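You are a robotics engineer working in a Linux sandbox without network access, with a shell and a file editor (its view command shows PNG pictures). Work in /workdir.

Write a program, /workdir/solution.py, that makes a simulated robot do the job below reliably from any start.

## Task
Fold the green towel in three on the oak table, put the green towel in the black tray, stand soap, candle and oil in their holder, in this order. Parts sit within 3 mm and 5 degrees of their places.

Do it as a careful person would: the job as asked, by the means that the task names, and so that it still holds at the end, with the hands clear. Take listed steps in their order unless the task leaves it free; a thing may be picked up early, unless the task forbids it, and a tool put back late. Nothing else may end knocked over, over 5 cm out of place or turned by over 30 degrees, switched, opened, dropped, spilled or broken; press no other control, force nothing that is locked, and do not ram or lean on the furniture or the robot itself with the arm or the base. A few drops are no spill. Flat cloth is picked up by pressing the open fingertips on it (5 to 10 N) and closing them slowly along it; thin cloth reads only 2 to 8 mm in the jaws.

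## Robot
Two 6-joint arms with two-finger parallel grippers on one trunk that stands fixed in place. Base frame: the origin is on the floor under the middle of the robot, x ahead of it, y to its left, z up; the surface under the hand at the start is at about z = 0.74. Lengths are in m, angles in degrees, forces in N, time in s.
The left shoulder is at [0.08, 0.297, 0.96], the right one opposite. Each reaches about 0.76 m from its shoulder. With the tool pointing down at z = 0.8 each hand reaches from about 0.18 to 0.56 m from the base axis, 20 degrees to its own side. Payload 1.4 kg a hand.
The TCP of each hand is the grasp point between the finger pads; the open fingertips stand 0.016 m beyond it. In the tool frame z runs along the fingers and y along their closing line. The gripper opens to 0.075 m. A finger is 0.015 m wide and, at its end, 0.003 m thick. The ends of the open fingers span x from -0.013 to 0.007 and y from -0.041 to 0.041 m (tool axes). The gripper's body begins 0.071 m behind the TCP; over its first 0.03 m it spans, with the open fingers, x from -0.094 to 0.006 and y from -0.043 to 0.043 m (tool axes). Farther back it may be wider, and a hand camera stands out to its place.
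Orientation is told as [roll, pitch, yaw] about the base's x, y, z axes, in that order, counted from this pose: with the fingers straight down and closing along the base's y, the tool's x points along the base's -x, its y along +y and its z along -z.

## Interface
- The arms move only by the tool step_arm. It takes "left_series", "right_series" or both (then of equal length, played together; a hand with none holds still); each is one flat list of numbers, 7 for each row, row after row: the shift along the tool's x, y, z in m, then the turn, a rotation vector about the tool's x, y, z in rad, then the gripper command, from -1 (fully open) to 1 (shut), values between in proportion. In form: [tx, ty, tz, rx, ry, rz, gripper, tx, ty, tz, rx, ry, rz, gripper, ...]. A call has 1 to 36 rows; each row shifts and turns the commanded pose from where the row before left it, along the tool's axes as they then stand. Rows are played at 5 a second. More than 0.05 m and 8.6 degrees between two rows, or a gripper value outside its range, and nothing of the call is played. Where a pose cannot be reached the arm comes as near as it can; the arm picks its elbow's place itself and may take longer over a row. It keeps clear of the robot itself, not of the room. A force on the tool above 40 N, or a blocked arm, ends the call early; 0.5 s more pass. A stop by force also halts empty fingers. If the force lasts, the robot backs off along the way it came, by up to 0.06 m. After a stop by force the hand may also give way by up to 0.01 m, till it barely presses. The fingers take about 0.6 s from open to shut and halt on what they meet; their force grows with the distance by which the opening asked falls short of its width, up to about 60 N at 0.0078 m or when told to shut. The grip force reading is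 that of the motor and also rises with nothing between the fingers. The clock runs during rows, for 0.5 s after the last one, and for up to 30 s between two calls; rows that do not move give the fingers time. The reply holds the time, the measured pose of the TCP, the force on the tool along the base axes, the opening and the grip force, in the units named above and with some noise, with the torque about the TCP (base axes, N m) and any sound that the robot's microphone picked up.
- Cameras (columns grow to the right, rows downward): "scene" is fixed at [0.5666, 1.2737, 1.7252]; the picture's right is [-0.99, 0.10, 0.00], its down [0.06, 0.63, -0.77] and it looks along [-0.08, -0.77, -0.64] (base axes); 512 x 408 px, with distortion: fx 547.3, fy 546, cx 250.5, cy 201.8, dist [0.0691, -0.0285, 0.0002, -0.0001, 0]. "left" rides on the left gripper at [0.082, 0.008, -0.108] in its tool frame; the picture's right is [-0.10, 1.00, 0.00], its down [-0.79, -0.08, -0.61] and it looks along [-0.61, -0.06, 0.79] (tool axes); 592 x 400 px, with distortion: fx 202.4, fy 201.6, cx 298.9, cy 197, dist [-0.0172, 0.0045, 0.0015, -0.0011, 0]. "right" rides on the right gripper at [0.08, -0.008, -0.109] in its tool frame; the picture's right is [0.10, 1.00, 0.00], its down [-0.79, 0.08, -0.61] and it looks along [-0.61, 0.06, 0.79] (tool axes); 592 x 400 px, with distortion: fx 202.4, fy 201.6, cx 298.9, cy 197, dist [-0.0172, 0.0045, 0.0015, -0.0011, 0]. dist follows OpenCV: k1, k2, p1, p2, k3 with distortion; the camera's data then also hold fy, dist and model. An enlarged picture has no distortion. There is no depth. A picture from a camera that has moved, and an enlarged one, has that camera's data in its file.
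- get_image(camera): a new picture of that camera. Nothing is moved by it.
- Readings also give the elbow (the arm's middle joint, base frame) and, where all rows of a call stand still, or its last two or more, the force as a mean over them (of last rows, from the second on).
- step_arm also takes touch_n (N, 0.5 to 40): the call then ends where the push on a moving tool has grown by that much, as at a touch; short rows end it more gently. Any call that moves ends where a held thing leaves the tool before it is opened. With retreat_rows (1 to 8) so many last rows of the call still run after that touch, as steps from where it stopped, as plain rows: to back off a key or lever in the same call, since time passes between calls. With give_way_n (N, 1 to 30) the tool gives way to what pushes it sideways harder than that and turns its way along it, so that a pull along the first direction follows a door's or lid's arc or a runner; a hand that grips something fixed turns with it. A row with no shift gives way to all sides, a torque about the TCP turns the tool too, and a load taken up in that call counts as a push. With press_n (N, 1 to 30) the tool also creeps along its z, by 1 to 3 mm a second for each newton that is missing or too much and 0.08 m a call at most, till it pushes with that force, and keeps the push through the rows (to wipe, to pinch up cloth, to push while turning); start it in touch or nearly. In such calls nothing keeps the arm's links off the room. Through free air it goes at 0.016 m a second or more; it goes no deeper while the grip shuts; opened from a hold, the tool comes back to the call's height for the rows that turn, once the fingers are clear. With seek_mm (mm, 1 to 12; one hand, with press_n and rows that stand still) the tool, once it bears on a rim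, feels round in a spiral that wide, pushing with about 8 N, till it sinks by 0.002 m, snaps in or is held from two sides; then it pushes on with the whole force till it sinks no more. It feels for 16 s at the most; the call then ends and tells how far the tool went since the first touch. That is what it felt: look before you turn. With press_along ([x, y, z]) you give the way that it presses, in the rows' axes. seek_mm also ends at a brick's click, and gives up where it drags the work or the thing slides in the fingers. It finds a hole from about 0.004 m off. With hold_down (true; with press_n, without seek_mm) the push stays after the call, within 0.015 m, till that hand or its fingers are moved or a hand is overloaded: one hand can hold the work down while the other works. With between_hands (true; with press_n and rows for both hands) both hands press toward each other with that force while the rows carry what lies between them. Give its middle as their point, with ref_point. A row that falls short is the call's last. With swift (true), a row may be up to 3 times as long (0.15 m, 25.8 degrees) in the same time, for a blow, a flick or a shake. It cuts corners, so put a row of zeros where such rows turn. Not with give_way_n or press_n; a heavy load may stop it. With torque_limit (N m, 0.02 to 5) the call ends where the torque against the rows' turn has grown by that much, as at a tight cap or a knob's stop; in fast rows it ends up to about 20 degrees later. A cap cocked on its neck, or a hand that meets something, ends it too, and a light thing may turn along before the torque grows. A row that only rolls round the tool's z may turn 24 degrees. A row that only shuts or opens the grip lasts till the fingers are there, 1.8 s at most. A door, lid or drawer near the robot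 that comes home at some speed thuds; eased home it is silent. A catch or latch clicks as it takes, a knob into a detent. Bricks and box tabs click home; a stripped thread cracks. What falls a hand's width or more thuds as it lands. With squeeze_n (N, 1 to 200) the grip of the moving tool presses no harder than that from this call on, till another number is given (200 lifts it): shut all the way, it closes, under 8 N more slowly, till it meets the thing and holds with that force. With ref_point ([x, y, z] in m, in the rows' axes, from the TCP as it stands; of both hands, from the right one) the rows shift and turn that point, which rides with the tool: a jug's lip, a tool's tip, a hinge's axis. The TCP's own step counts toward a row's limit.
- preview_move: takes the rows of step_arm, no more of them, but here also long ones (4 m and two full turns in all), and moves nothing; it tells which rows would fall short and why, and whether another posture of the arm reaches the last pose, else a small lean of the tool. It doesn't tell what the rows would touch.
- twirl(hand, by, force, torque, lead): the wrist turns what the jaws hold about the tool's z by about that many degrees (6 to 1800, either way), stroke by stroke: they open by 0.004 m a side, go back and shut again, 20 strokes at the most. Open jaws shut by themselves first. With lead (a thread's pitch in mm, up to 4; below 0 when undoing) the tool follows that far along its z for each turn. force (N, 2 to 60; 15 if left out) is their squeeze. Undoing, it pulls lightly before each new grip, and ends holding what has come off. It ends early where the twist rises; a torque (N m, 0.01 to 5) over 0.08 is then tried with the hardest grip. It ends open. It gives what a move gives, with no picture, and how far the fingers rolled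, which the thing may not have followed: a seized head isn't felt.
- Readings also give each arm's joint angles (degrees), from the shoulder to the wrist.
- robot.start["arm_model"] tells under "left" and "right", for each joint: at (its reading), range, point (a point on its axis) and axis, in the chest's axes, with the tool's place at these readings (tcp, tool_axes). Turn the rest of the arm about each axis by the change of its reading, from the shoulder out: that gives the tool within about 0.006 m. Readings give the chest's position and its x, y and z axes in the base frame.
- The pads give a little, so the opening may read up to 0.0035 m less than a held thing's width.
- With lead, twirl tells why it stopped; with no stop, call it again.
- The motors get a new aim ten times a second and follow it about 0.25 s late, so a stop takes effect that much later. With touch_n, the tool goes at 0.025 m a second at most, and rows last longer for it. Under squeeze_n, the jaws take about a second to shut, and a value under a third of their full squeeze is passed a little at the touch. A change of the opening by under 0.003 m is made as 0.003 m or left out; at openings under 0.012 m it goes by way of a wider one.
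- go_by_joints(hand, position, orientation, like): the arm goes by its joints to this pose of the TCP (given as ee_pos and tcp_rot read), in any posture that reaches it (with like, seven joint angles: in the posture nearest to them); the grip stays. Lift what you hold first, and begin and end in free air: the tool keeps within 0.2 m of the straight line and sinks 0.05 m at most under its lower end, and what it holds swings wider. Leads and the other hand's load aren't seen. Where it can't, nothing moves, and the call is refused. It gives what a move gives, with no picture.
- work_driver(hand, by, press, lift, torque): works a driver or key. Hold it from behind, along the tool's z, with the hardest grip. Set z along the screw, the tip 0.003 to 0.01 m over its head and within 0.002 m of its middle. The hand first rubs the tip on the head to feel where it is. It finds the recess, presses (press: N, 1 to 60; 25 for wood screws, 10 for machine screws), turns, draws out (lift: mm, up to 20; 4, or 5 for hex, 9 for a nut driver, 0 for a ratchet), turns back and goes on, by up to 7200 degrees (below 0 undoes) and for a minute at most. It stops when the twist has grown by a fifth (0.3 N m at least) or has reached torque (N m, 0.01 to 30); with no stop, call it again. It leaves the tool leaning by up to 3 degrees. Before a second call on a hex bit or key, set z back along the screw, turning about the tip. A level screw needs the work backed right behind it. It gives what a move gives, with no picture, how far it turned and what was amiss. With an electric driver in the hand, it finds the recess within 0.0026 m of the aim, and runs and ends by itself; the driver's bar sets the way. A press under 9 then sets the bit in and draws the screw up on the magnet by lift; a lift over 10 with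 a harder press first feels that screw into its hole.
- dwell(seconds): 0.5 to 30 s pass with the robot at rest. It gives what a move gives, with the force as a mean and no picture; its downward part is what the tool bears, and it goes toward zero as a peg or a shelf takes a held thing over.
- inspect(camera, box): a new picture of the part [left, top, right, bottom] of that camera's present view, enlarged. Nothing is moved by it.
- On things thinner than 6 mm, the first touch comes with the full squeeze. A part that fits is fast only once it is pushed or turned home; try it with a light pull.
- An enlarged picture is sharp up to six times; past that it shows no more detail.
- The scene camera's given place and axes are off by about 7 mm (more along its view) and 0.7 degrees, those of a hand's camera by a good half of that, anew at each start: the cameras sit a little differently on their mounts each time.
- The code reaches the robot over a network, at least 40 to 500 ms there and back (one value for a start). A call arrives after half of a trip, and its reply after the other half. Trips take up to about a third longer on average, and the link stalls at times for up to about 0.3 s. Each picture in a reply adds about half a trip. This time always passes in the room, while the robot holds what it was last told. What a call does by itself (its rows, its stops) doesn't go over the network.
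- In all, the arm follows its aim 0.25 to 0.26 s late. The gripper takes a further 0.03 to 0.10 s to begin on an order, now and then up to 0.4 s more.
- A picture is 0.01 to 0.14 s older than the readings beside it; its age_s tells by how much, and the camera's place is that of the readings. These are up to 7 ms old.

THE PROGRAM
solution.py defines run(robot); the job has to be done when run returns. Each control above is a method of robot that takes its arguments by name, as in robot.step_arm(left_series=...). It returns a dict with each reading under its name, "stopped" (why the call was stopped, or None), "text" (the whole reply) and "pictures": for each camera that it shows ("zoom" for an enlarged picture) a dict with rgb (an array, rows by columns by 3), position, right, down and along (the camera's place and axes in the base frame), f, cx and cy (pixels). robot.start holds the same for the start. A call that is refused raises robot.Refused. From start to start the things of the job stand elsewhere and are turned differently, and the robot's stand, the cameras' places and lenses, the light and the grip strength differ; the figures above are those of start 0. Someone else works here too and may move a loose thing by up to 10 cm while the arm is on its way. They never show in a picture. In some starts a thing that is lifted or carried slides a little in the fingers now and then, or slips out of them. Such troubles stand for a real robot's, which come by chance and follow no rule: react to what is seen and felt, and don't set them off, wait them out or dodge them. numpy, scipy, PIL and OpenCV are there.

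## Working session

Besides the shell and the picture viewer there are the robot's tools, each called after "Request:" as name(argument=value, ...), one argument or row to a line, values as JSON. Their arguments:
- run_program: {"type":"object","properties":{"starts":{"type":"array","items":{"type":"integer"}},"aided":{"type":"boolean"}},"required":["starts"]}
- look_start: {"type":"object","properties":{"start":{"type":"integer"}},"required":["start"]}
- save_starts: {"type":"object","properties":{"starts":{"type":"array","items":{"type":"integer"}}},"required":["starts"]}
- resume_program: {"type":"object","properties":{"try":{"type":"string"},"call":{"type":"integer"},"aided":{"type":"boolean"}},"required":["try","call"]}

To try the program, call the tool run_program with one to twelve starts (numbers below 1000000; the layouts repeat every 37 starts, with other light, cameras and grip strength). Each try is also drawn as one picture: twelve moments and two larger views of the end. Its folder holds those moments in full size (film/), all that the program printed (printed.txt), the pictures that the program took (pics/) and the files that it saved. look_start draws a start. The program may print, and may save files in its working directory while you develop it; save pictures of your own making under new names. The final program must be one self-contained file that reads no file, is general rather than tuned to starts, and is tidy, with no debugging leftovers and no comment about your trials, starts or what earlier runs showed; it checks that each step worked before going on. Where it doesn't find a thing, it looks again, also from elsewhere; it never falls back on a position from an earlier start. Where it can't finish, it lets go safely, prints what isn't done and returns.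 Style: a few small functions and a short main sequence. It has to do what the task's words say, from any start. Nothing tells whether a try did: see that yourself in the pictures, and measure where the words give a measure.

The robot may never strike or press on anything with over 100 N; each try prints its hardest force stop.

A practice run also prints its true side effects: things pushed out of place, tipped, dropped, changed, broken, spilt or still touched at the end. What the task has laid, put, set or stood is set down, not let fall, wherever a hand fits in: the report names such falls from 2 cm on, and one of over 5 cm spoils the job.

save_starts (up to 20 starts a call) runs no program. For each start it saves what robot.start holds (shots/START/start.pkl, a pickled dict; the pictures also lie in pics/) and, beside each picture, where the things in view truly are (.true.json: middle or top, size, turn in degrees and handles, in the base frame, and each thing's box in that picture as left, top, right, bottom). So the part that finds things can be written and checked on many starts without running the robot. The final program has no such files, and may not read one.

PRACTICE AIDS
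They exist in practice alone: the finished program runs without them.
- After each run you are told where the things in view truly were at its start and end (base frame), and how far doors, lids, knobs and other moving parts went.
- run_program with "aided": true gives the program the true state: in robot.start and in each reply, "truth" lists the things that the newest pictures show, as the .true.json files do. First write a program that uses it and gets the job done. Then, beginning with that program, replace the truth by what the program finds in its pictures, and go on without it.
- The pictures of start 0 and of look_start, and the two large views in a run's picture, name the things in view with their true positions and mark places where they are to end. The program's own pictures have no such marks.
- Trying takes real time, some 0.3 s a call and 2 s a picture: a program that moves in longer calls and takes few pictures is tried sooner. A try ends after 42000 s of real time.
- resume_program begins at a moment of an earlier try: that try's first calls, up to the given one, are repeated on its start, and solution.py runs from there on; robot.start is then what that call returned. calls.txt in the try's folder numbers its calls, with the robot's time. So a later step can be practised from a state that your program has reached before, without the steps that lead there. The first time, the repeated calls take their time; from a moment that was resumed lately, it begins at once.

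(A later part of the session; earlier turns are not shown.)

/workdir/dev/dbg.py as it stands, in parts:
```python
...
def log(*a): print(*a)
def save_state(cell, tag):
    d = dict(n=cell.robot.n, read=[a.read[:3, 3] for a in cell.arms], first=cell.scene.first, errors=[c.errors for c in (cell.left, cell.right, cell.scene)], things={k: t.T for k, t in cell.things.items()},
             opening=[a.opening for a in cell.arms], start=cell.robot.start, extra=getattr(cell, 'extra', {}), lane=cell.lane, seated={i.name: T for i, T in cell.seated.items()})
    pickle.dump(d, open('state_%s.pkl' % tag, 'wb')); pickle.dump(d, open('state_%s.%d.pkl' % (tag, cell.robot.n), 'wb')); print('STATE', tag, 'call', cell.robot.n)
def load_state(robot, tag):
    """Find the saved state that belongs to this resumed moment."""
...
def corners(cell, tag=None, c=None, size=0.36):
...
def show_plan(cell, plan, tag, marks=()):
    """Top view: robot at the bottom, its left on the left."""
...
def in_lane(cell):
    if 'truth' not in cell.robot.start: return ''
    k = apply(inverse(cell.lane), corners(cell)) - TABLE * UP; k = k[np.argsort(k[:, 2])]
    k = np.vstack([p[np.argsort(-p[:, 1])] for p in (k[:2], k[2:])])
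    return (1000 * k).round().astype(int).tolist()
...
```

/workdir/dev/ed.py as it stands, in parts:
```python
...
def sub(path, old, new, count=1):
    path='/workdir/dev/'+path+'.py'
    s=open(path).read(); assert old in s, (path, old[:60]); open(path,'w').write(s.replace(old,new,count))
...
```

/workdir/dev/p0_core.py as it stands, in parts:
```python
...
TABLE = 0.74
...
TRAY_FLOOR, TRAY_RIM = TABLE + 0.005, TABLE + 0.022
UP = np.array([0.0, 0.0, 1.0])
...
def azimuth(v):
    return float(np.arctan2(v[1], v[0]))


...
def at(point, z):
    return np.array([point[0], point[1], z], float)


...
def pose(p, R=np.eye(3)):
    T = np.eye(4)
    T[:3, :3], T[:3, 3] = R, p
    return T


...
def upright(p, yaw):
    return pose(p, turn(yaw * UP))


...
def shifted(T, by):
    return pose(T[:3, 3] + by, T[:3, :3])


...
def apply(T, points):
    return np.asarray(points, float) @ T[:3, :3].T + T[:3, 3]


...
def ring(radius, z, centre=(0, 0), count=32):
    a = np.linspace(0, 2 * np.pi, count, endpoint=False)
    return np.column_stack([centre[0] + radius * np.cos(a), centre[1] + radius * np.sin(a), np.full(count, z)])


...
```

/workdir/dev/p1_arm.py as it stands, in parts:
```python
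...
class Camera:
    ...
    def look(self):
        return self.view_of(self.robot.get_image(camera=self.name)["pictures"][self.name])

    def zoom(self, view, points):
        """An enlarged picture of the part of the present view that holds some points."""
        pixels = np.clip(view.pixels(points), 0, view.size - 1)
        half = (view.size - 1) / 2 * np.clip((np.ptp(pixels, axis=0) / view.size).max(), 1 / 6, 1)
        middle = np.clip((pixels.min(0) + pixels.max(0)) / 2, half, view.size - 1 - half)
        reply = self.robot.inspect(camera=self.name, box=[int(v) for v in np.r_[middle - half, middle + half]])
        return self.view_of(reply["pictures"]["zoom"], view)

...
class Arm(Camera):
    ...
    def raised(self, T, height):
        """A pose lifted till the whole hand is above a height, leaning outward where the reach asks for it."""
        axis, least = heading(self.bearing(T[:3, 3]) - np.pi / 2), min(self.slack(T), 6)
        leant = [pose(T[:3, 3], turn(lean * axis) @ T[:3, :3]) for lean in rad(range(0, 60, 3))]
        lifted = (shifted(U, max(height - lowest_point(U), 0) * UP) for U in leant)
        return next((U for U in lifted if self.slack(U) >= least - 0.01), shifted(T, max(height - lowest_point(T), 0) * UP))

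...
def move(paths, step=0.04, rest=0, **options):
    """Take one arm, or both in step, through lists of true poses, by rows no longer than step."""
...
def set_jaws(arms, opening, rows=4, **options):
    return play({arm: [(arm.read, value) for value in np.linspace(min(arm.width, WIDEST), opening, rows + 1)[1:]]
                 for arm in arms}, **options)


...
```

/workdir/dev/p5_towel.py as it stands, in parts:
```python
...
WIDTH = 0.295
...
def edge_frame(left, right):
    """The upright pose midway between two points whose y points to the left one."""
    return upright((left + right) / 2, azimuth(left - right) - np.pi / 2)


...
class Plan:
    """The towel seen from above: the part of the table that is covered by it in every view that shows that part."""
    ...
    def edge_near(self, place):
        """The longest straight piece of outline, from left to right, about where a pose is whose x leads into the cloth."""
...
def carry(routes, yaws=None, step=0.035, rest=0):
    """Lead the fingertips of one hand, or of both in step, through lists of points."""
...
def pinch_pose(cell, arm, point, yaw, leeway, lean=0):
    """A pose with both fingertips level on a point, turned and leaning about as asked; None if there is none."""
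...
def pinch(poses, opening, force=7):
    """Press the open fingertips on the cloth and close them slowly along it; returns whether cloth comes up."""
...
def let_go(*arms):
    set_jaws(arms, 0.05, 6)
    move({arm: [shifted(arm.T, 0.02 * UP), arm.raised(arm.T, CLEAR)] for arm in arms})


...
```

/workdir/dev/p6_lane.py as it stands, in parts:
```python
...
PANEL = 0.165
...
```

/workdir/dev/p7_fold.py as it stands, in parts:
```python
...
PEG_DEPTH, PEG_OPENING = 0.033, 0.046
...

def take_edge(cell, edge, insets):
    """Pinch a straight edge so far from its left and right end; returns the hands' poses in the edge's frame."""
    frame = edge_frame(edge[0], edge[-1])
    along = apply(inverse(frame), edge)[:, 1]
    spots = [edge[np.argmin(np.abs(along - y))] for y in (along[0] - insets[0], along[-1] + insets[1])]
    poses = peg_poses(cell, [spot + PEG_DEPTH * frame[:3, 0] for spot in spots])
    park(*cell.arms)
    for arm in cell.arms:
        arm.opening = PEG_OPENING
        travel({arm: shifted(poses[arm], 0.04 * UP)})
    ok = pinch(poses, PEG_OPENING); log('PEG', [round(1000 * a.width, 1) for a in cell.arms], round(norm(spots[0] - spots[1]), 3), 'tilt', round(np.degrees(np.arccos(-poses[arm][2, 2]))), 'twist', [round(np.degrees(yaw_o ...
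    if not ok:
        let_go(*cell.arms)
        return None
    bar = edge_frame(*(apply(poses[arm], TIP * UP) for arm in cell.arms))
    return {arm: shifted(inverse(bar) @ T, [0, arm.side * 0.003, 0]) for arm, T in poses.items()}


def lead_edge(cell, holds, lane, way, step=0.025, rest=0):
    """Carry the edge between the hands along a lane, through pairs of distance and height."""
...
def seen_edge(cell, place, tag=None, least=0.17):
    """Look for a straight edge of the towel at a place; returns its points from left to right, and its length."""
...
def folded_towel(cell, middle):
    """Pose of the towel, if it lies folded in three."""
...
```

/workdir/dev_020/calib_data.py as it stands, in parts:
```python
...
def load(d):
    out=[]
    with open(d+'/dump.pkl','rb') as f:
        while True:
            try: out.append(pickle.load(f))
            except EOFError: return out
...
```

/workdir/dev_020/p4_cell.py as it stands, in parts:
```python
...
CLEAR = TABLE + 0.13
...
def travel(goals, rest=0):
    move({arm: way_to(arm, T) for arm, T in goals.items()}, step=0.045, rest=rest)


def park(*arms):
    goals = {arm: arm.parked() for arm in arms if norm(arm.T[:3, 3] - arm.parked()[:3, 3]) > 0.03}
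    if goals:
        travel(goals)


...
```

```bash
cd /workdir; cat dev/p4_cell.py dev/p9_main.py dev/p8_items.py
```

```text
# ---------------------------------------------------------------- the work place

CLEAR = TABLE + 0.13


class Cell:
    """The robot and what it knows of the things on the table."""

    def __init__(self, robot):
        self.robot = robot
        self.left, self.right = self.arms = Arm(robot, "left"), Arm(robot, "right")
        self.left.other, self.right.other = self.right, self.left
        self.scene = SceneCamera(robot)
        self.things, self.lane, self.heap, self.seated = new_things(), None, np.zeros((0, 3)), {}
        self.table, self.tray, self.holder = (self.things[name] for name in ("table", "tray", "holder"))

    def obstacles(self, *left_out):
        return np.vstack([thing.skin for thing in self.things.values() if thing not in left_out + (self.table,)])


def way_to(arm, T):
    """Poses that lead up from the table, across above all things, and down to a pose."""
    start = arm.raised(arm.T, CLEAR)
    return [start] + [arm.eased(arm.raised(station, CLEAR)) for station in arm.arc(arm.raised(T, CLEAR), start)] + [T]


def travel(goals, rest=0):
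    move({arm: way_to(arm, T) for arm, T in goals.items()}, step=0.045, rest=rest)


def park(*arms):
    goals = {arm: arm.parked() for arm in arms if norm(arm.T[:3, 3] - arm.parked()[:3, 3]) > 0.03}
    if goals:
        travel(goals)


def look_down(arm, point, height=0.32):
    """Take a hand over a point of the table, or as near to that as it can, and look at the point."""
    toward = arm.bearing(point)
    for back, aside, lower in sorted(product(np.arange(-0.1, 0.4, 0.03), np.arange(0, 0.2, 0.03), (0, 0.04, 0.08, 0.12)), key=norm):
        place = at(point, TABLE + height - lower) - back * heading(toward) + [0, aside * arm.side, 0]
        T = looking_at(at(point, TABLE), place, toward)
        if arm.allows(T):
            travel({arm: T}, rest=1)
            return arm.look()
    raise Failed(f"the {arm.name} hand cannot look at the towel")


def surroundings(thing, border):
    return (thing.points[:, None] + ring(border, 0, count=8)).reshape(-1, 3)


def spot(cell, thing, view):
    return (spot_item if thing.name in ITEMS else spot_flat)(thing, view, cell.table)


def scene_views(cell, view):
    """The scene camera's view and enlarged parts of it that cover the table, each with the whole view."""
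    yield view, view
    for y, x in product((0.4, 0.05, -0.35), (-0.17, 0.17)):
        yield cell.scene.zoom(view, apply(cell.table.T, rectangle((0.42, 0.46), 0.03, (x, y)))), view


def hand_views(cell):
    """Views of the table from the hands' cameras, one arm at a time; the other has to be parked."""
    for arm in cell.arms:
        for y, x in product((0.3, 0.0, -0.3), (-0.15, 0.15)):
            target = apply(cell.table.T, [x, y * arm.side, 0])
            place = np.clip(at(target, 1.0) * [1, arm.side, 1], [0.3, -0.1, 0], [0.45, 0.5, 2]) * [1, arm.side, 1]
            T = looking_at(target, place, arm.bearing(place))
            if roomy(arm, T, cell.table):
                travel({arm: T}, rest=1)
                yield (arm.look(),) * 2
        park(arm)


def find(cell, thing, views):
    """Look for a thing in one view after another; returns a close view of it."""
    for part, whole in views:
        if spot(cell, thing, part):
            close = whole.source.zoom(whole, surroundings(thing, 0.04))
            if sharpen(thing, close) > 0.5:
                return close
    raise Failed(f"the {thing.name} is not to be seen")


def survey(cell, names=("tray", "holder") + ITEMS):
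    """Find the table and the named things, with the arms out of the way; returns the views that show them."""
    park(*cell.arms)
    views = [cell.scene.look()]
    cell.table.T = best_rectangle(views[0], cell.table, views[0].mask("wood") * 0.5, rad(np.arange(-60, 61, 2)), 0.012)[1]
    refine(cell.table, views[0], (0.03, 0.015, 0.008))
    for name in names:
        views.append(find(cell, cell.things[name], chain(scene_views(cell, views[0]), hand_views(cell))))
        if views[-1].source is not cell.scene:
            park(*cell.arms)
    return views


def get_bearings(cell):
    """Find all things, and calibrate the arms and cameras on them while none of them moves."""
    marks = [cell.things[name] for name in ("tray", "holder", "soap", "candle")]
    for _ in range(3):
        views = survey(cell)
        for arm in cell.arms:
            for T in tour_poses(arm, cell.things):
                travel({arm: T}, rest=1)
                views.append(arm.look())
            park(arm)
        misfit = calibrate(views, cell.things)
        before = [mark.middle for mark in marks]
        survey(cell)
        log("misfit", misfit, [round(1000 * norm(mark.middle - place)) for mark, place in zip(marks, before)])
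        if misfit < 0.7 and all(norm(mark.middle - place) < 0.012 for mark, place in zip(marks, before)):
            return
        for camera in (*cell.arms, cell.scene):
            camera.errors = 0 * camera.errors
    raise Failed("the cameras could not be calibrated")


# ---------------------------------------------------------------- the job

def clear_lane(cell, again):
    """Choose where to fold, and set the items that stand there aside."""
    if again:
        find_loose_items(cell, True)
    plan = towel_plan(cell)
    cell.lane, cell.heap = choose_lane(cell), plan.grid[::6, ::6][plan.mask[::6, ::6]] + 0.04 * UP
    log('LANE', cell.lane[:2, 3], round(np.degrees(azimuth(cell.lane[:3, 0])))) #D
    for item in sorted((cell.things[name] for name in ITEMS), key=lambda item: -item.middle[1]):
        if in_the_way(cell.lane, item.middle):
            set_aside(cell, item, True)
    cell.heap = cell.heap[:0]


def do_towel(cell, again):
    try:
        lay_in_tray(cell, fold_towel(cell))
    except Failed:
        put_down(cell)
        raise


def do_item(name):
    def step(cell, again):
        find_loose_items(cell, again)
        stand_in_holder(cell, cell.things[name])
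    return step


def persist(cell, step, tries):
    """Try a step till it works; between the tries the hands are opened and taken away."""
    for attempt in range(tries):
        try:
            return step(cell, attempt > 0)
        except Failed as trouble:
            log('FAILED', trouble, [x.name for x in traceback.extract_tb(trouble.__traceback__)][1:]); corners(cell, 'fail', [0.45, 0, 0.8], 0.5) #D
            set_jaws(cell.arms, WIDEST, squeeze_n=200)
    raise Failed("it failed too often")


# ---------------------------------------------------------------- handling the items

GRIP_HEIGHT = {"soap": 0.042, "candle": 0.04, "oil": 0.044}
LIFT, SQUEEZE = 0.07, 20
Hold = namedtuple("Hold", "cost T width")
Transfer = namedtuple("Transfer", "cost arm pick place")


def strain(arm, T, opening, obstacles):
    """How awkward a pose is for picking or placing; infinite if it is out of reach or too near to something."""
    if abs(T[2, 1]) > 0.1 or T[2, 2] > -0.4 or not (arm.reaches(T, 7) and arm.reaches(shifted(T, LIFT * UP), 5)):
        return np.inf
    gap = min(clearance(T, opening, obstacles), lowest_point(T) - TABLE + 0.003)
    if gap < 0.004:
        return np.inf
    q, slack = joints_for(arm.shoulder, T)
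    return 3 * (1 + T[2, 2]) + max(0, 1 - gap / 0.015) + max(0, 1 - slack / 25) + 0.05 * abs(q[5])


def blocks_view(T, point, obstacles):
    """Whether something stands between a hand's camera and a point."""
    sight = np.linspace(point, apply(T, CAMERA_PLACE), 12)[3:]
    return distance.cdist(sight, obstacles).min() < 0.012


def best_holds(cell, arm, item, T, spare):
    """For each kind of grip, the least awkward hold on an item in some pose, with the jaws so much wider than it."""
    holds, obstacles = {}, cell.obstacles(item)
    obstacles = obstacles[np.argsort(np.linalg.norm(obstacles - T[:3, 3], axis=1))[:700]]
    for yaw, tilt in product(range(0, 360, 90 if item.name == "soap" else 15), range(-60, 61, 5)):
        grip = pose(GRIP_HEIGHT[item.name] * UP, tool(rad(yaw), rad(tilt))) @ pose(-0.008 * UP * (abs(tilt) > 40))
        width = item.size[1 if yaw % 180 == 0 else 0]
        cost = strain(arm, T @ grip, min(width + spare, WIDEST), obstacles) + 10 * width - min(tilt, 0) / 30
        if cost < holds.get((tilt, width), [np.inf])[0]:
            cost += 0.4 * blocks_view(T @ grip, T[:3, 3], obstacles)
            holds[tilt, width] = min(holds.get((tilt, width), (np.inf,)), Hold(cost, T @ grip, width), key=lambda hold: hold[0])
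    return holds


def best_transfer(cell, item, start, goal):
    """The best way to take an item from one pose to another with one grip; None if there is none."""
    choices = []
    for arm in cell.arms:
        if max(norm(T[:3, 3] - arm.shoulder) for T in (start, goal)) < 0.8:
            picks, places = best_holds(cell, arm, item, start, 0.025), best_holds(cell, arm, item, goal, 0.012)
            choices += [Transfer(picks[kind].cost + 1.5 * places[kind].cost, arm, picks[kind], places[kind])
                        for kind in picks if kind in places]
    return min(choices, key=lambda transfer: transfer.cost, default=None)


def seat_of(cell, item):
    return cell.holder.T @ pose([*SEATS[item.name], PLATE])


def free_places(cell, item, keep_lane_free):
    """Places on the table with room for an item, the handiest first."""
    places = plan_grid(pose([0.4, 0.2, TABLE]), 0.6, 0.04).reshape(-1, 3)
    room = np.minimum(distance.cdist(places[:, :2], np.vstack([cell.obstacles(item), cell.heap])[:, :2]).min(1),
                      -outside(cell.table.T, TABLE_SIZE, places))
    good = (room > 0.05) & (outside(cell.tray.T, TRAY_SIZE, places) > 0) & ~(keep_lane_free & in_the_way(cell.lane, places))
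    reach = np.min([np.linalg.norm((places - arm.shoulder)[:, :2], axis=1) for arm in cell.arms], axis=0)
    cost = np.linalg.norm(places - item.middle, axis=1) + 2 * np.abs(reach - 0.4) - 5 * np.minimum(room, 0.085)
    return [places[i] for i in np.argsort(cost) if good[i] and 0.25 < reach[i] < 0.6][:25]


def way_aside(cell, item, keep_lane_free):
    """A transfer to a free place on the table from which the item can go on to its seat."""
    for place in free_places(cell, item, keep_lane_free):
        for yaw in rad(range(0, 180 if item.name == "soap" else 1, 45)):
            T = upright(place, cell.left.bearing(place) + yaw)
            transfer = best_transfer(cell, item, item.T, T)
            if transfer and best_transfer(cell, item, T, seat_of(cell, item)):
                return transfer
    raise Failed(f"the {item.name} is out of reach")


def close_view(cell, arm, thing, border=0.03):
    """An enlarged view of a thing from a hand, without the parts that other items hide."""
    view = arm.zoom(arm.look(), surroundings(thing, border))
    for item in (cell.things[name] for name in ITEMS):
        if item is not thing and (thing is cell.holder or norm(item.middle - view.T[:3, 3]) < norm(thing.middle - view.T[:3, 3])):
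            view.hidden |= view.cover(item.points, 0.003 * view.scale(item.middle))
    return view


def pick(cell, item, transfer):
    """Look at an item from just above its hold, and take it; returns its pose in the hand."""
    arm, hold, before = transfer.arm, transfer.pick, item.T
    grip, arm.opening = inverse(before) @ hold.T, WIDEST
    park(arm.other)
    travel({arm: shifted(hold.T, LIFT * UP)}, rest=2)
    view = close_view(cell, arm, item)
    share = sharpen(item, view); show_fit(view, [item], 'pick'); log('pick', round(share, 2), (1000 * (item.T - before)[:2, 3]).round(1)); dump(cell, 'pick', view, item) #D
    if share < 0.55 or norm((item.T - before)[:3, 3]) > 0.012:
        raise Failed(f"the {item.name} is not where it was")
    if item.name != "soap" and item.T[2, 2] > 0.5:
        item.T = pose(item.T[:3, 3], before[:3, :3])
    arm.opening = min(hold.width + 0.025, WIDEST)
    move({arm: [shifted(item.T @ grip, rise * UP) for rise in (0.035, 0.005)]}, step=0.02)
    settle(arm, item.T @ grip, 0.0015)
    play({arm: [(arm.read, 0)] * 3}, squeeze_n=SQUEEZE)
    if abs(arm.width - hold.width) > 0.006:
        raise Failed(f"the {item.name} is not between the fingers")
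    held = inverse(arm.T) @ item.T
    return shifted(held, [0, -apply(held, GRIP_HEIGHT[item.name] * UP)[1], 0])


def bring(cell, arm, item, held, T):
    """Carry a held item to a pose, low over the table and rising over what is in the way."""
    obstacles = np.vstack([cell.obstacles(item), cell.heap])

    def lifted(U):
        for rise in np.arange(0, 0.2, 0.01):
            V = shifted(U, rise * UP)
            load = apply(V @ held, item.own_skin)
            if (min(load[:, 2].min(), lowest_point(V)) > TABLE + 0.018 and clearance(V, arm.width, obstacles) > 0.012
                    and distance.cdist(load, obstacles).min() > 0.018):
                break
        return V

    goal = T @ inverse(held)
    ends = lifted(shifted(arm.T, 0.02 * UP)), lifted(goal)
    stations = [lifted(arm.eased(U)) for U in arm.arc(ends[1], ends[0], 24)]
    heights = ndimage.maximum_filter1d([U[2, 3] for U in [ends[0]] + stations], 3)
    stations = [arm.raised(shifted(U, (z - U[2, 3]) * UP), TABLE) for U, z in zip([ends[0]] + stations, heights)]
    move({arm: stations + [goal]}, step=0.025, rest=2)


def look_at_load(cell, arm, item, held):
    """See whether an item has slid in the fingers; returns its pose in the hand."""
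    item.T = before = arm.T @ held
    view = close_view(cell, arm, item, 0.02)
    share = refine(item, view, (0.012, 0.006, 0.003), (0, 0, 0.01, 0, 0, 0)); show_fit(view, [item], 'held') #D
    sunk = before[2, 3] - item.T[2, 3]; item.T = before; log('load', round(share, 2), 'sunk', round(1000 * sunk, 1), 'true', true_error(cell, item)); dump(cell, 'held', view, item) #D
    item.T = shifted(before, -sunk * UP) if share > 0.5 and sunk > 0.003 else before
    return inverse(arm.T) @ item.T


def look_at_holder(cell, arm):
    before = cell.holder.T
    view = close_view(cell, arm, cell.holder, 0.02)
    share = refine(cell.holder, view, (0.012, 0.006, 0.003), (0.003, 0.003, 0, 0, 0, 0.03)); show_fit(view, [cell.holder], 'seat') #D
    log('holder', round(share, 2), (1000 * (cell.holder.T - before)[:2, 3]).round(1), 'true', true_error(cell, cell.holder)); dump(cell, 'seat', view, cell.holder) #D
    for item, place in cell.seated.items():
        item.T = cell.holder.T @ place
    if share < 0.4:
        raise Failed("the holder is not where it was")


def feel_in(arm, T):
    """Lower a held item into a pose; where it lands on the rim, lift it and try a little to the side."""
    drift = np.zeros(3)
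    for offset in np.vstack([np.zeros((2, 3)), ring(0.002, 0, count=6), ring(0.004, 0, count=10)]):
        settle(arm, shifted(T, offset - drift + 0.019 * UP), 0.0007)
        above = arm.T[:3, 3]
        press([arm], 4, [0] * 15)
        log('tap', (1000 * (above - T[:3, 3])).round(1), (1000 * (arm.T - T)[:3, 3]).round(1)) #D
        if arm.T[2, 3] - T[2, 3] < 0.0065:
            return
        drift = at(arm.T[:3, 3] - above, 0)
        move({arm: [shifted(arm.T, 0.016 * UP)]}, step=0.01)
    raise Failed("the item does not go into its seat")


def release(arm):
    set_jaws([arm], min(arm.width + 0.012, WIDEST), 3, squeeze_n=200)
    move({arm: [shifted(arm.T, 0.02 * UP), arm.raised(shifted(arm.T, LIFT * UP), TABLE)]}, step=0.02)


def set_on_table(cell, arm, item, held, T):
    bring(cell, arm, item, held, shifted(T, 0.02 * UP))
    held = look_at_load(cell, arm, item, held)
    move({arm: [shifted(T, 0.006 * UP) @ inverse(held)]}, step=0.01, rest=1)
    press([arm], 3, [0] * 10)
    item.T = pose(at(apply(arm.T, held[:3, 3]), T[2, 3]), T[:3, :3])
    release(arm)


def set_aside(cell, item, keep_lane_free):
    transfer = way_aside(cell, item, keep_lane_free)
    goal = transfer.place.T @ inverse(transfer.pick.T) @ item.T
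    log('ASIDE', item.name, transfer.arm.name, item.T[:2, 3], goal[:2, 3], 'tilt', round(np.degrees(np.arccos(-transfer.place.T[2, 2])))) #D
    set_on_table(cell, transfer.arm, item, pick(cell, item, transfer), goal)


def is_seated(cell, arm, item):
    """Whether a hand's camera sees an item standing in its seat."""
    seat = item.T = cell.holder.T @ cell.seated[item]
    view = close_view(cell, arm, item)
    share = refine(item, view, (0.012, 0.006, 0.003), (0.01, 0.01, 0, 0, 0, 0.05)); show_fit(view, [item], 'placed') #D
    off, item.T = norm((item.T - seat)[:3, 3]), seat
    log('SEATED', round(share, 2), round(1000 * off, 1), true_in_holder(cell, item)); dump(cell, 'placed', view, item) #D
    return share > 0.5 and off < 0.005


def stand_in_holder(cell, item):
    transfer = best_transfer(cell, item, item.T, seat_of(cell, item))
    if transfer is None:
        set_aside(cell, item, False)
        transfer = best_transfer(cell, item, item.T, seat_of(cell, item))
    if transfer is None:
        raise Failed(f"the {item.name} cannot be brought to its seat")
    arm, origin = transfer.arm, item.T
    log('PLAN', item.name, arm.name, 'tilt', round(np.degrees(np.arccos(-transfer.place.T[2, 2]))), transfer.place.width, round(transfer.cost, 2)) #D
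    place = inverse(cell.holder.T) @ transfer.place.T @ inverse(transfer.pick.T) @ item.T
    held = pick(cell, item, transfer)
    try:
        bring(cell, arm, item, held, shifted(cell.holder.T @ place, 0.035 * UP))
        held = look_at_load(cell, arm, item, held)
        look_at_holder(cell, arm)
        feel_in(arm, cell.holder.T @ place @ inverse(held))
    except Failed:
        if abs(arm.width - transfer.pick.width) < 0.006 and arm.opening == 0:
            set_on_table(cell, arm, item, held, origin)
        raise
    release(arm)
    cell.seated[item] = place
    if not is_seated(cell, arm, item):
        del cell.seated[item]
        raise Failed(f"the {item.name} does not stand in its seat")


def examine(cell, item):
    """See from close by whether an item stands or has fallen over, and how."""
    arm = min(cell.arms, key=lambda arm: norm(item.middle - arm.shoulder))
    look_down(arm, item.middle, 0.2)
    view, fits = close_view(cell, arm, item, 0.06), []
    for item.T in resting_poses(item):
        fits.append((sharpen(item, view) + 0.1 * item.T[2, 2], item.T))
    item.T = max(fits, key=lambda entry: entry[0])[1]; show_fit(view, [item], 'examine'); log('examine', item.name, sorted(round(f[0], 2) for f in fits)[-4:], item.T[2, 2].round(1), true_error(cell, item)) #D


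def find_loose_items(cell, closely):
    """Find the items that are not seated yet; after trouble, also the holder, and the items from close by."""
    loose = [cell.things[name] for name in ITEMS if cell.things[name] not in cell.seated]
    survey(cell, ["holder"] * (closely and not cell.seated) + [item.name for item in loose])
    for item in loose if closely else ():
        examine(cell, item)
```

```bash
cd /workdir; cat dev/show.py dev/lg.sh dev/ed.py dev/build.sh; ls runs/022_start16 | head -50; python3 -c "
import json;d=json.load(open('shots/16/pics/'+sorted([f for f in __import__('os').listdir('shots/16/pics') if 'scene.true' in f])[0]));print(json.dumps(d,indent=0)[:3000])"
```

```text
import sys,glob,os,fnmatch
from PIL import Image, ImageDraw
# usage: show.py run[,run] 'pattern[,pattern]' w [cols] -> tmp/a.png ; one row per start
runs=sys.argv[1].split(',');pats=sys.argv[2].split(',');w=int(sys.argv[3]);cols=int(sys.argv[4]) if len(sys.argv)>4 else 99
rows=[]
for r in runs:
    for d in sorted(glob.glob('/workdir/runs/%s*'%(r.zfill(3) if r.isdigit() else r))):
        fs=[f for f in sorted(glob.glob(d+'/dbg_*.png')) if any(fnmatch.fnmatch(os.path.basename(f)[4:-4].split('_',1)[1],p) for p in pats)]
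        rows+=[fs[i:i+cols] for i in range(0,len(fs),cols)]
h=int(w*0.8);W=Image.new('RGB',(w*max(map(len,rows)),h*len(rows)))
for j,fs in enumerate(rows):
  for k,f in enumerate(fs):
    im=Image.open(f).convert('RGB');s=min(w/im.width,h/im.height);im=im.resize((int(im.width*s),int(im.height*s)),Image.LANCZOS);ImageDraw.Draw(im).text((3,3),f.split('/')[3].replace('start','s')+' '+os.path.basename(f)[4:-4],fill=(255,255,0));W.paste(im,(w*k,h*j))
W.save('/workdir/tmp/a.png');print(W.size)
#!/bin/bash
# lg.sh run [start] [from] [to]: compact log
cd /workdir; for d in runs/$(printf %03d $1)_start${2:-*}; do echo "=== $d"; sed -n "/${3:-STATE cal}/,/${4:-NEVER}/p" $d/log.txt | sed -E 's/^  (#[0-9]+) .*stopped in (row [0-9]+) \(([a-z]+) hand\): (.{0,28}).*/STOP \1 \2 \3 \4/' | grep -E -v "^  #|^    |^Traceback|^STATE|${X:-NEVER}" | cut -c1-170 | tr '\n' ';' | sed -E 's/TOWEL None/T/g; s/array|np.float64//g; s/, / /g; s/([^0-9])0\./\1./g; s/  */ /g; s/\[ /[/g; s/ \]/]/g'; echo; done
import re
def sub(path, old, new, count=1):
    path='/workdir/dev/'+path+'.py'
    s=open(path).read(); assert old in s, (path, old[:60]); open(path,'w').write(s.replace(old,new,count))
def redef(path, name, new):
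    path='/workdir/dev/'+path+'.py'
    s=open(path).read(); m=re.search(r'^def %s\(.*?\n(?=\n\n|\Z)'%name, s, re.S|re.M); assert m,name
    open(path,'w').write(s[:m.start()]+new.strip('\n')+'\n'+s[m.end():] if new else s[:m.start()]+s[m.end()+2:])
#!/bin/bash
cd /workdir; cat dev/p[0-9]_*.py dev/dbg.py dev/$1.py > solution.py; python -m py_compile solution.py
calls.txt
dbg_01_open.png
dbg_02_hang2.png
dbg_03_first.png
dbg_04_side.png
dbg_05_pack.png
dbg_06_up1.png
dbg_07_up2.png
dbg_08_over.png
dbg_09_down.png
dbg_10_side.png
dbg_11_pack.png
film
film.png
log.txt
pics
printed.txt
solution.py
state_pack.160.pkl
state_pack.pkl
state_upper.149.pkl
state_upper.pkl
{
"time_s": 0.0,
"things": [
{
"name": "green towel",
"centre": [
0.402,
-0.013,
0.768
],
"corners": [
[
0.281,
0.039,
0.757
],
[
0.315,
-0.095,
0.755
],
[
0.529,
-0.086,
0.743
],
[
0.51,
0.013,
0.755
]
],
"top_z": 0.815,
"own_corners": [
[
0.291,
0.049,
0.747
],
[
0.392,
0.048,
0.742
],
[
0.529,
-0.086,
0.743
],
[
0.395,
0.051,
0.764
]
],
"lies_open": 0.18,
"box": [
188,
148,
280,
202
]
},
{
"name": "guest tray",
"top": [
0.415,
-0.427,
0.745
],
"size": [
0.22,
0.35
],
"yaw": -93.0
},
{
"name": "stone holder",
"centre": [
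0.621,
0.27,
0.755
],
"size": [
0.128,
0.109,
0.03
],
"yaw": 11.0,
"tilt": 0,
"foot_top_z": [
0.74,
0.77
],
"box": [
156,
271,
229,
340
]
},
{
"name": "guest soap",
"centre": [
0.254,
0.446,
0.77
],
"size": [
0.06,
0.018,
0.06
],
"yaw": -29.0,
"tilt": 0,
"foot_top_z": [
0.74,
0.8
],
"box": [
361,
306,
396,
327
]
},
{
"name": "votive candle",
"centre": [
0.433,
0.455,
0.767
],
"size": [
0.046,
0.046,
0.055
],
"yaw": -173.0,
"tilt": 0,
"foot_top_z": [
0.74,
0.795
],
"box": [
292,
334,
317,
365
]
},
{
"name": "bath oil",
"centre": [
0.279,
0.336,
0.782
],
"size": [
0.033,
0.033,
0.084
],
"yaw": -2.0,
"tilt": 0,
"foot_top_z": [
0.74,
0.824
],
"box": [
336,
262,
354,
289
]
}
]
}
```

```bash
cd /workdir; python dev/show.py 22 '*' 420 4; tail -30 runs/022_start16/log.txt | cut -c1-220; cat runs/022_start16/printed.txt | tail -30
```

```text
(1680, 1008)
PACK [0.333 0.169] 0.9 ([[147, 0, 3], [-147, 0, 3], [-148, 105, 14], [146, 122, 16]], 0.34, 0.788)
STATE pack call 160
  #161 t=373/139 R9 [ 0.427 -0.073  0.814] w69.4 F[-1 -1  2]   
  #162 t=374/141 R3 [ 0.429 -0.072  0.785] w69.4 F[0 0 2]   
  #163 t=379/155 R16 [ 0.427 -0.076  0.766] w14.8 F[-2  0 11] {'press_n': 9, 'press_along': [0.0020763202764767824, 0.0005451689006560514, 0.9999976958398351]}  
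  #164 t=380/164 R5 [ 0.427 -0.075  0.778] w14.8 F[ 3  2 -1]   
MID 14.8
  #165 t=382/171 R5 [ 0.427 -0.076  0.843] w14.8 F[ 2  2 -2]   
  #168 t=384/179 R4 [ 0.424 -0.076  0.901] w14.8 F[-1  0 -2]   
  #171 t=391/201 R26 [ 0.419 -0.418  0.904] w11.3 F[-3  1 -1]   
  #174 t=394/209 R5 [ 0.415 -0.417  0.834] w11.3 F[0 0 1]   
  #177 t=396/217 R4 [ 0.415 -0.417  0.786] w11.3 F[1 0 4]   
  #178 t=399/230 R8 [ 0.416 -0.417  0.783] w69.4 F[-2  1  0]   
  #179 t=400/234 R3 [ 0.414 -0.416  0.892] w69.8 F[ 1  0 -2]   
  #180 t=404/237 R13 [ 0.016 -0.522  1.027] w69.8 F[-1 -2  2]   
  #185 t=408/242 R12 [ 0.341 -0.391  1.023] w69.8 F[-3  1 -2]   
PACK [0.23  0.172] 0.74 ([[65, 0, 8], [-65, 0, 8], [-91, 133, 26], [71, 111, 29]], 0.2, 0.812)
Traceback (most recent call last):
  File "solution.py", line 1849, in run
    try: experiment(Spy(robot))
         ~~~~~~~~~~^^^^^^^^^^^^
  File "solution.py", line 1959, in experiment
    carry_pack(cell, T)
    ~~~~~~~~~~^^^^^^^^^
  File "solution.py", line 1945, in carry_pack
    folded_towel(cell, goal)
    ~~~~~~~~~~~~^^^^^^^^^^^^
  File "solution.py", line 1417, in folded_towel
    raise Failed("the towel does not lie folded in three")
<run_path>.Failed: the towel does not lie folded in three
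EXC
```

View /workdir/tmp/a.png

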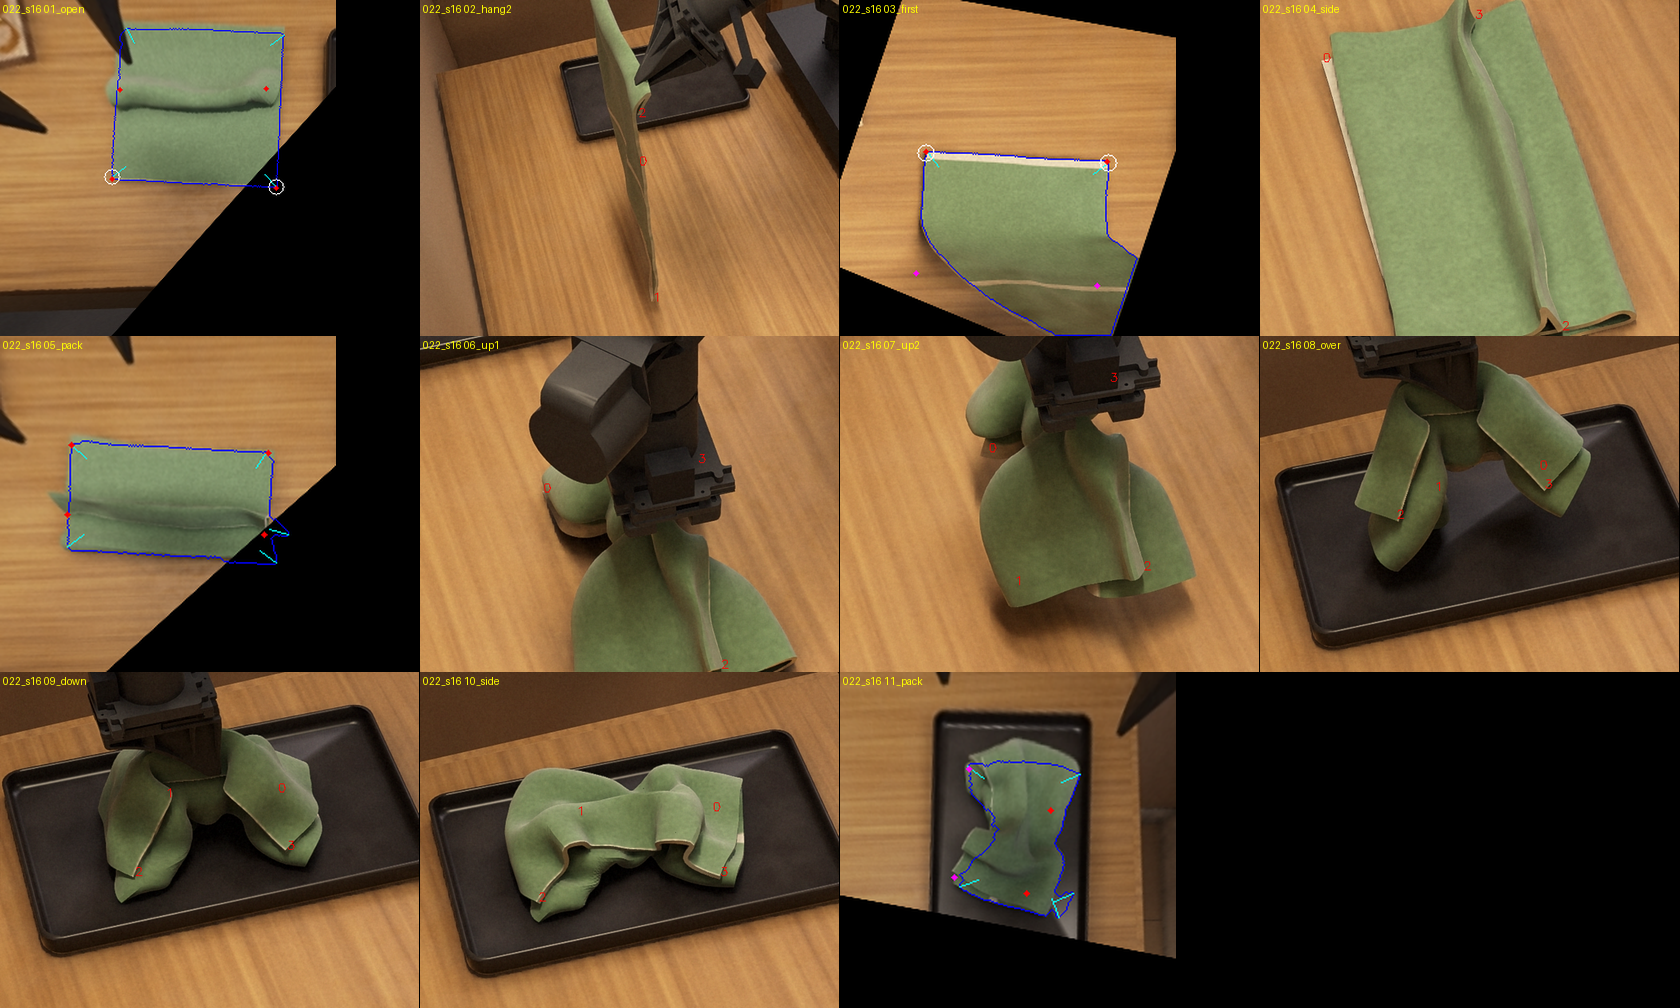

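View /workdir/start0/pics/000_scene.png

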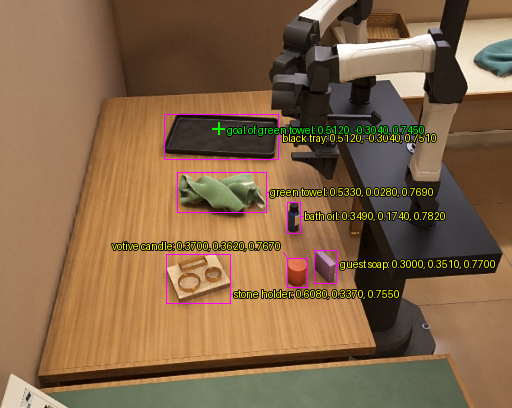

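```bash
cd /workdir/dev
python - <<'E'
from ed import *
sub('p7_fold','def take_edge(cell, edge, insets):','def take_edge(cell, edge, insets, depth=PEG_DEPTH):')
sub('p7_fold','[spot + PEG_DEPTH * frame[:3, 0] for spot in spots]','[spot + depth * frame[:3, 0] for spot in spots]')
E
cat > x11.py <<'E'
def side_shot(cell, tag, p, size=0.2):
    corners(cell, tag, at(p, TABLE + 0.03), size)
def flat(cell):
    edge, length = seen_edge(cell, cell.lane, 'open')
    holds = take_edge(cell, edge, (0.025, 0.025))
    lead_edge(cell, holds, cell.lane, [(0.08, 0.16), (0.16, 0.33), (0.28, 0.46), (0.36, 0.47)], 0.035, rest=3)
    lead_edge(cell, holds, cell.lane, [(0.29, 0.42), (0.24, 0.35), (0.09, 0.1), (0.05, 0.04), (0.03, 0.022)])
    let_go(*cell.arms); park(*cell.arms)
    side_shot(cell, 'flatside', apply(cell.lane, [0.2, 0, 0]), 0.35); log('FLAT', in_lane(cell))
    save_state(cell, 'flat')
def third(cell):
    edge, length = seen_edge(cell, cell.lane, 'flat')
    holds = take_edge(cell, edge, (0.025, 0.025), 0.167)
    lead_edge(cell, holds, cell.lane, [(0.15, 0.12), (0.19, 0.25), (0.21, 0.35)], 0.035, rest=4)
    corners(cell, 'hang2', apply(cell.lane, [0.2, 0, 0.95]), 0.3); log('HANG', in_lane(cell))
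    cell.extra.update(holds={a.name: T for a, T in holds.items()}); save_state(cell, 'third')
    return holds
def zed(cell, holds):
    lead_edge(cell, holds, cell.lane, [(0.21, 0.33), (0.13, 0.294), (0.08, 0.259), (-0.01, 0.189)], rest=1)
    middle = apply(cell.lane, [PANEL, 0, TABLE])
    plan = Plan(cell, [cell.scene.zoom(cell.scene.look(), middle + ring(0.25, 0))], middle, 0.27)
    edge = plan.edge_near(cell.lane @ upright([PANEL, 0, 0], np.pi))
    show_plan(cell, plan, 'first', [] if edge is None else edge[[0, -1]]); log('FIRST', in_lane(cell))
    lane = edge_frame(at(edge[-1], 0), at(edge[0], 0)) @ pose([-PANEL, 0, 0])
    lead_edge(cell, holds, lane, [(-0.03, 0.16), (0.02, 0.148), (0.075, 0.127)], 0.02)
    side_shot(cell, 'mid', apply(lane, [0.08, 0, 0]), 0.25); log('MID', in_lane(cell))
    lead_edge(cell, holds, lane, [(0.12, 0.085), (0.143, 0.045), (0.148, 0.024)], 0.02)
    side_shot(cell, 'last', apply(lane, [0.08, 0, 0]), 0.25); log('LAST', in_lane(cell))
    cell.extra.update(lane=lane); save_state(cell, 'last')
    set_jaws(cell.arms, 0.05, 6)
    side_shot(cell, 'opened', apply(lane, [0.08, 0, 0]), 0.25)
    move({a: [shifted(a.T, 0.05 * lane[:3, 0]), shifted(a.T, 0.05 * lane[:3, 0] + 0.05 * UP)] for a in cell.arms}, step=0.02)
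    park(*cell.arms)
    side_shot(cell, 'side', apply(lane, [0.08, 0, 0]), 0.25)
    T = folded_towel(cell, apply(lane, [PANEL / 2, 0, 0]))
    cell.extra['pack'] = T; save_state(cell, 'pack')
    return T
def carry_pack(cell, T):
    arm = cell.right
    along = T[:3, 0] * np.sign(T[1, 0])
    yaw = azimuth(along) - np.pi / 2
    grip = pinch_pose(cell, arm, at(T[:3, 3] - (WIDTH / 2 - 0.042) * along, TABLE + 0.014), yaw, 0)
    arm.opening = 0.06
    travel({arm: arm.raised(grip, TABLE + 0.05)})
    pinch({arm: grip}, 0.06, 9)
    log('END', round(1000 * arm.width, 1))
    start = arm.tip
    carry({arm: [at(start + 0.03 * along, TABLE + 0.12)]}, step=0.02); corners(cell, 'up1', arm.tip - 0.05 * UP, 0.25)
    carry({arm: [at(start + 0.1 * along, TABLE + 0.23), at(start + 0.13 * along, TABLE + 0.3)]}, step=0.02, rest=2); corners(cell, 'up2', arm.tip - 0.13 * UP, 0.25)
    tray = cell.tray.T @ upright(0, np.pi * (cell.tray.T[0, 0] < 0)); tray[2, 3] = TRAY_FLOOR
    yaw = azimuth(tray[:3, 0]) - np.pi / 2
    carry({arm: [at((arm.tip + tray[:3, 3]) / 2, TABLE + 0.31), apply(tray, [0.185, 0, 0.29])]}, {arm: yaw}, step=0.025, rest=4)
    corners(cell, 'over', arm.tip - 0.13 * UP, 0.3); cell.extra['tray'] = tray; save_state(cell, 'over')
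    carry({arm: apply(tray, [[0.18, 0, 0.25], [0.11, 0, 0.22], [0.02, 0, 0.15]])}, {arm: yaw}, step=0.02); corners(cell, 'down', tray[:3, 3], 0.25)
    carry({arm: apply(tray, [[-0.06, 0, 0.07], [-0.088, 0, 0.025]])}, {arm: yaw}, step=0.02); corners(cell, 'down2', tray[:3, 3], 0.25)
    set_jaws([arm], 0.06, 8)
    move({arm: [shifted(arm.T, 0.02 * UP), arm.raised(arm.T, CLEAR)]})
    park(arm); side_shot(cell, 'side', tray[:3, 3], 0.25)
    folded_towel(cell, tray[:3, 3])
def experiment(robot):
    cell = load_state(robot, 'open')
    flat(cell)
    carry_pack(cell, zed(cell, third(cell)))
E
./build.sh x11; cd ..; X=NEVER dev/lg.sh 20 '*' 'STATE clear' 'flaps' | cut -c1-700
```

```text
=== runs/020_start0
PINCH r 0 4.6 tilt 0 twist 0;SPAN l .539 .0 l:c2@31 r:c0@27;SPAN l .501 .0 l:c2@91 r:c0@27;SPAN l .536 3.2 l:c2@28 r:c0@27;
=== runs/020_start12
PINCH r 0 1.8 tilt 4 twist -15;SPAN l .519 4.2 l:c0@54 r:c2@31;
=== runs/020_start13
PINCH r 0 4.0 tilt 0 twist 0;SPAN l .534 .0 l:c2@35 r:c0@28;SPAN l .543 3.2 l:c2@32 r:c0@28;
=== runs/020_start19
FAILED a corner of the towel is not where it was ['do_towel' 'fold_towel' 'take_short_edge' 'lift_heap' 'pinch_tip'];FAILED the right hand did not get where it was sent ['do_towel' 'fold_towel' 'take_short_edge' 'lift_heap' 'pinch_tip' 'pinch' 'move'];FAILED persist it failed too often ['persist'];PLAN soap left tilt 0 .018 .87;pick 1.0 [.2 .3];load .98 sunk 4.0 true [-.1 .5 5.2 -.3];holder 1.0 [.6 1.] true [.9 1.4 . -.2];tap [-1.3 -.2 18.1] [-1.3 .1 2.7];SEATED 1.0 1.8 ('soap' ([1. .8]) (.016) (.0));PLAN candle left tilt 5 .046 1.78;pick 1.0 [-.3 .4];load .98 sunk -3.1 true [.2 -.8 -.7 .];holder 1.0 [.1 -.1] true [1. 1.3 . -.3];tap [-.8 .3 19.1] [-. -.6 -.3];SEATED .5 1.3 ('candle' ([.7 .9]
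=== runs/020_start23
PINCH r 0 4.6 tilt 0 twist 0;SPAN l .483 3.2 l:c2@21 r:c0@36;
=== runs/020_start24
PINCH r 0 7.6 tilt 0 twist 0;SPAN l .528 3.7 l:c2@31 r:c0@18;
=== runs/020_start28
STOP #71 row 10 right the held thing left the tool;PINCH r 0 3.1 tilt 0 twist 0;SPAN l .533 3.9 l:c2@47 r:c0@25;
=== runs/020_start4
PINCH r 0 10.3 tilt 0 twist 0;FAILED no towel hangs from the hand ['do_towel' 'fold_towel' 'take_short_edge' 'take_diagonal' 'take_lowest' 'lowest_tip' 'hanging_cloth'];FAILED a corner of the towel is not where it was ['do_towel' 'fold_towel' 'take_short_edge' 'lift_heap' 'pinch_tip'];FAILED persist it failed too often ['persist'];PLAN soap left tilt 30 .018 2.2;pick 1.0 [2.1 .];load 1.0 sunk .4 true [-1.6 -2.4 -4.9 -.6];holder .6 [-7.5 2.5] true [-8.4 1.5 . -2.];tap [. -.3 19.3] [2.8 -1.2 2.6];SEATED .96 4.9 ('soap' ([4.2 .5]) (.021) (.0));PLAN candle left tilt 45 .046 4.48;pick .07 [17.9 -15.3];FAILED the candle is not where it was ['step' 'stand_in_holder' 'pick'];examine candle [(.35) (.
```

Request:
resume_program(
  try="021_start16",
  call=128,
  aided=true,
)

```text
start 16: the program ran to its end; ended at 482 s after 86 calls; force stops 0; side effects: none; picture: runs/023_start16/film.png
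truly, at the start (base frame, m): green towel middle [0.402, -0.013, 0.768], its own corners [[0.291, 0.049, 0.747], [0.392, 0.048, 0.742], [0.529, -0.086, 0.743], [0.395, 0.051, 0.764]], 18% lying open; guest tray top [0.415, -0.427, 0.745], turned -93.0 degrees; stone holder middle [0.621, 0.27, 0.755], turned 11.0 degrees; guest soap middle [0.254, 0.446, 0.77], turned -29.0 degrees; votive candle middle [0.433, 0.455, 0.767], turned -173.0 degrees; bath oil middle [0.279, 0.336, 0.782], turned -2.0 degrees
truly, at the end (base frame, m): green towel middle [0.426, -0.421, 0.755], its own corners [[0.285, -0.362, 0.755], [0.574, -0.362, 0.755], [0.575, -0.485, 0.748], [0.283, -0.492, 0.748]], 35% lying open; oak table top [0.485, -0.03, 0.74], turned 90.0 degrees; guest tray top [0.415, -0.427, 0.745], turned -93.0 degrees; stone holder middle [0.621, 0.27, 0.755], turned 11.0 degrees; guest soap middle [0.254, 0.446, 0.77], turned -29.0 degrees; votive candle middle [0.433, 0.455, 0.767], turned -173.0 degrees; bath oil middle [0.279, 0.336, 0.782], turned -2.0 degrees; black tray middle [0.415, -0.427, 0.751], turned -93.0 degrees
```

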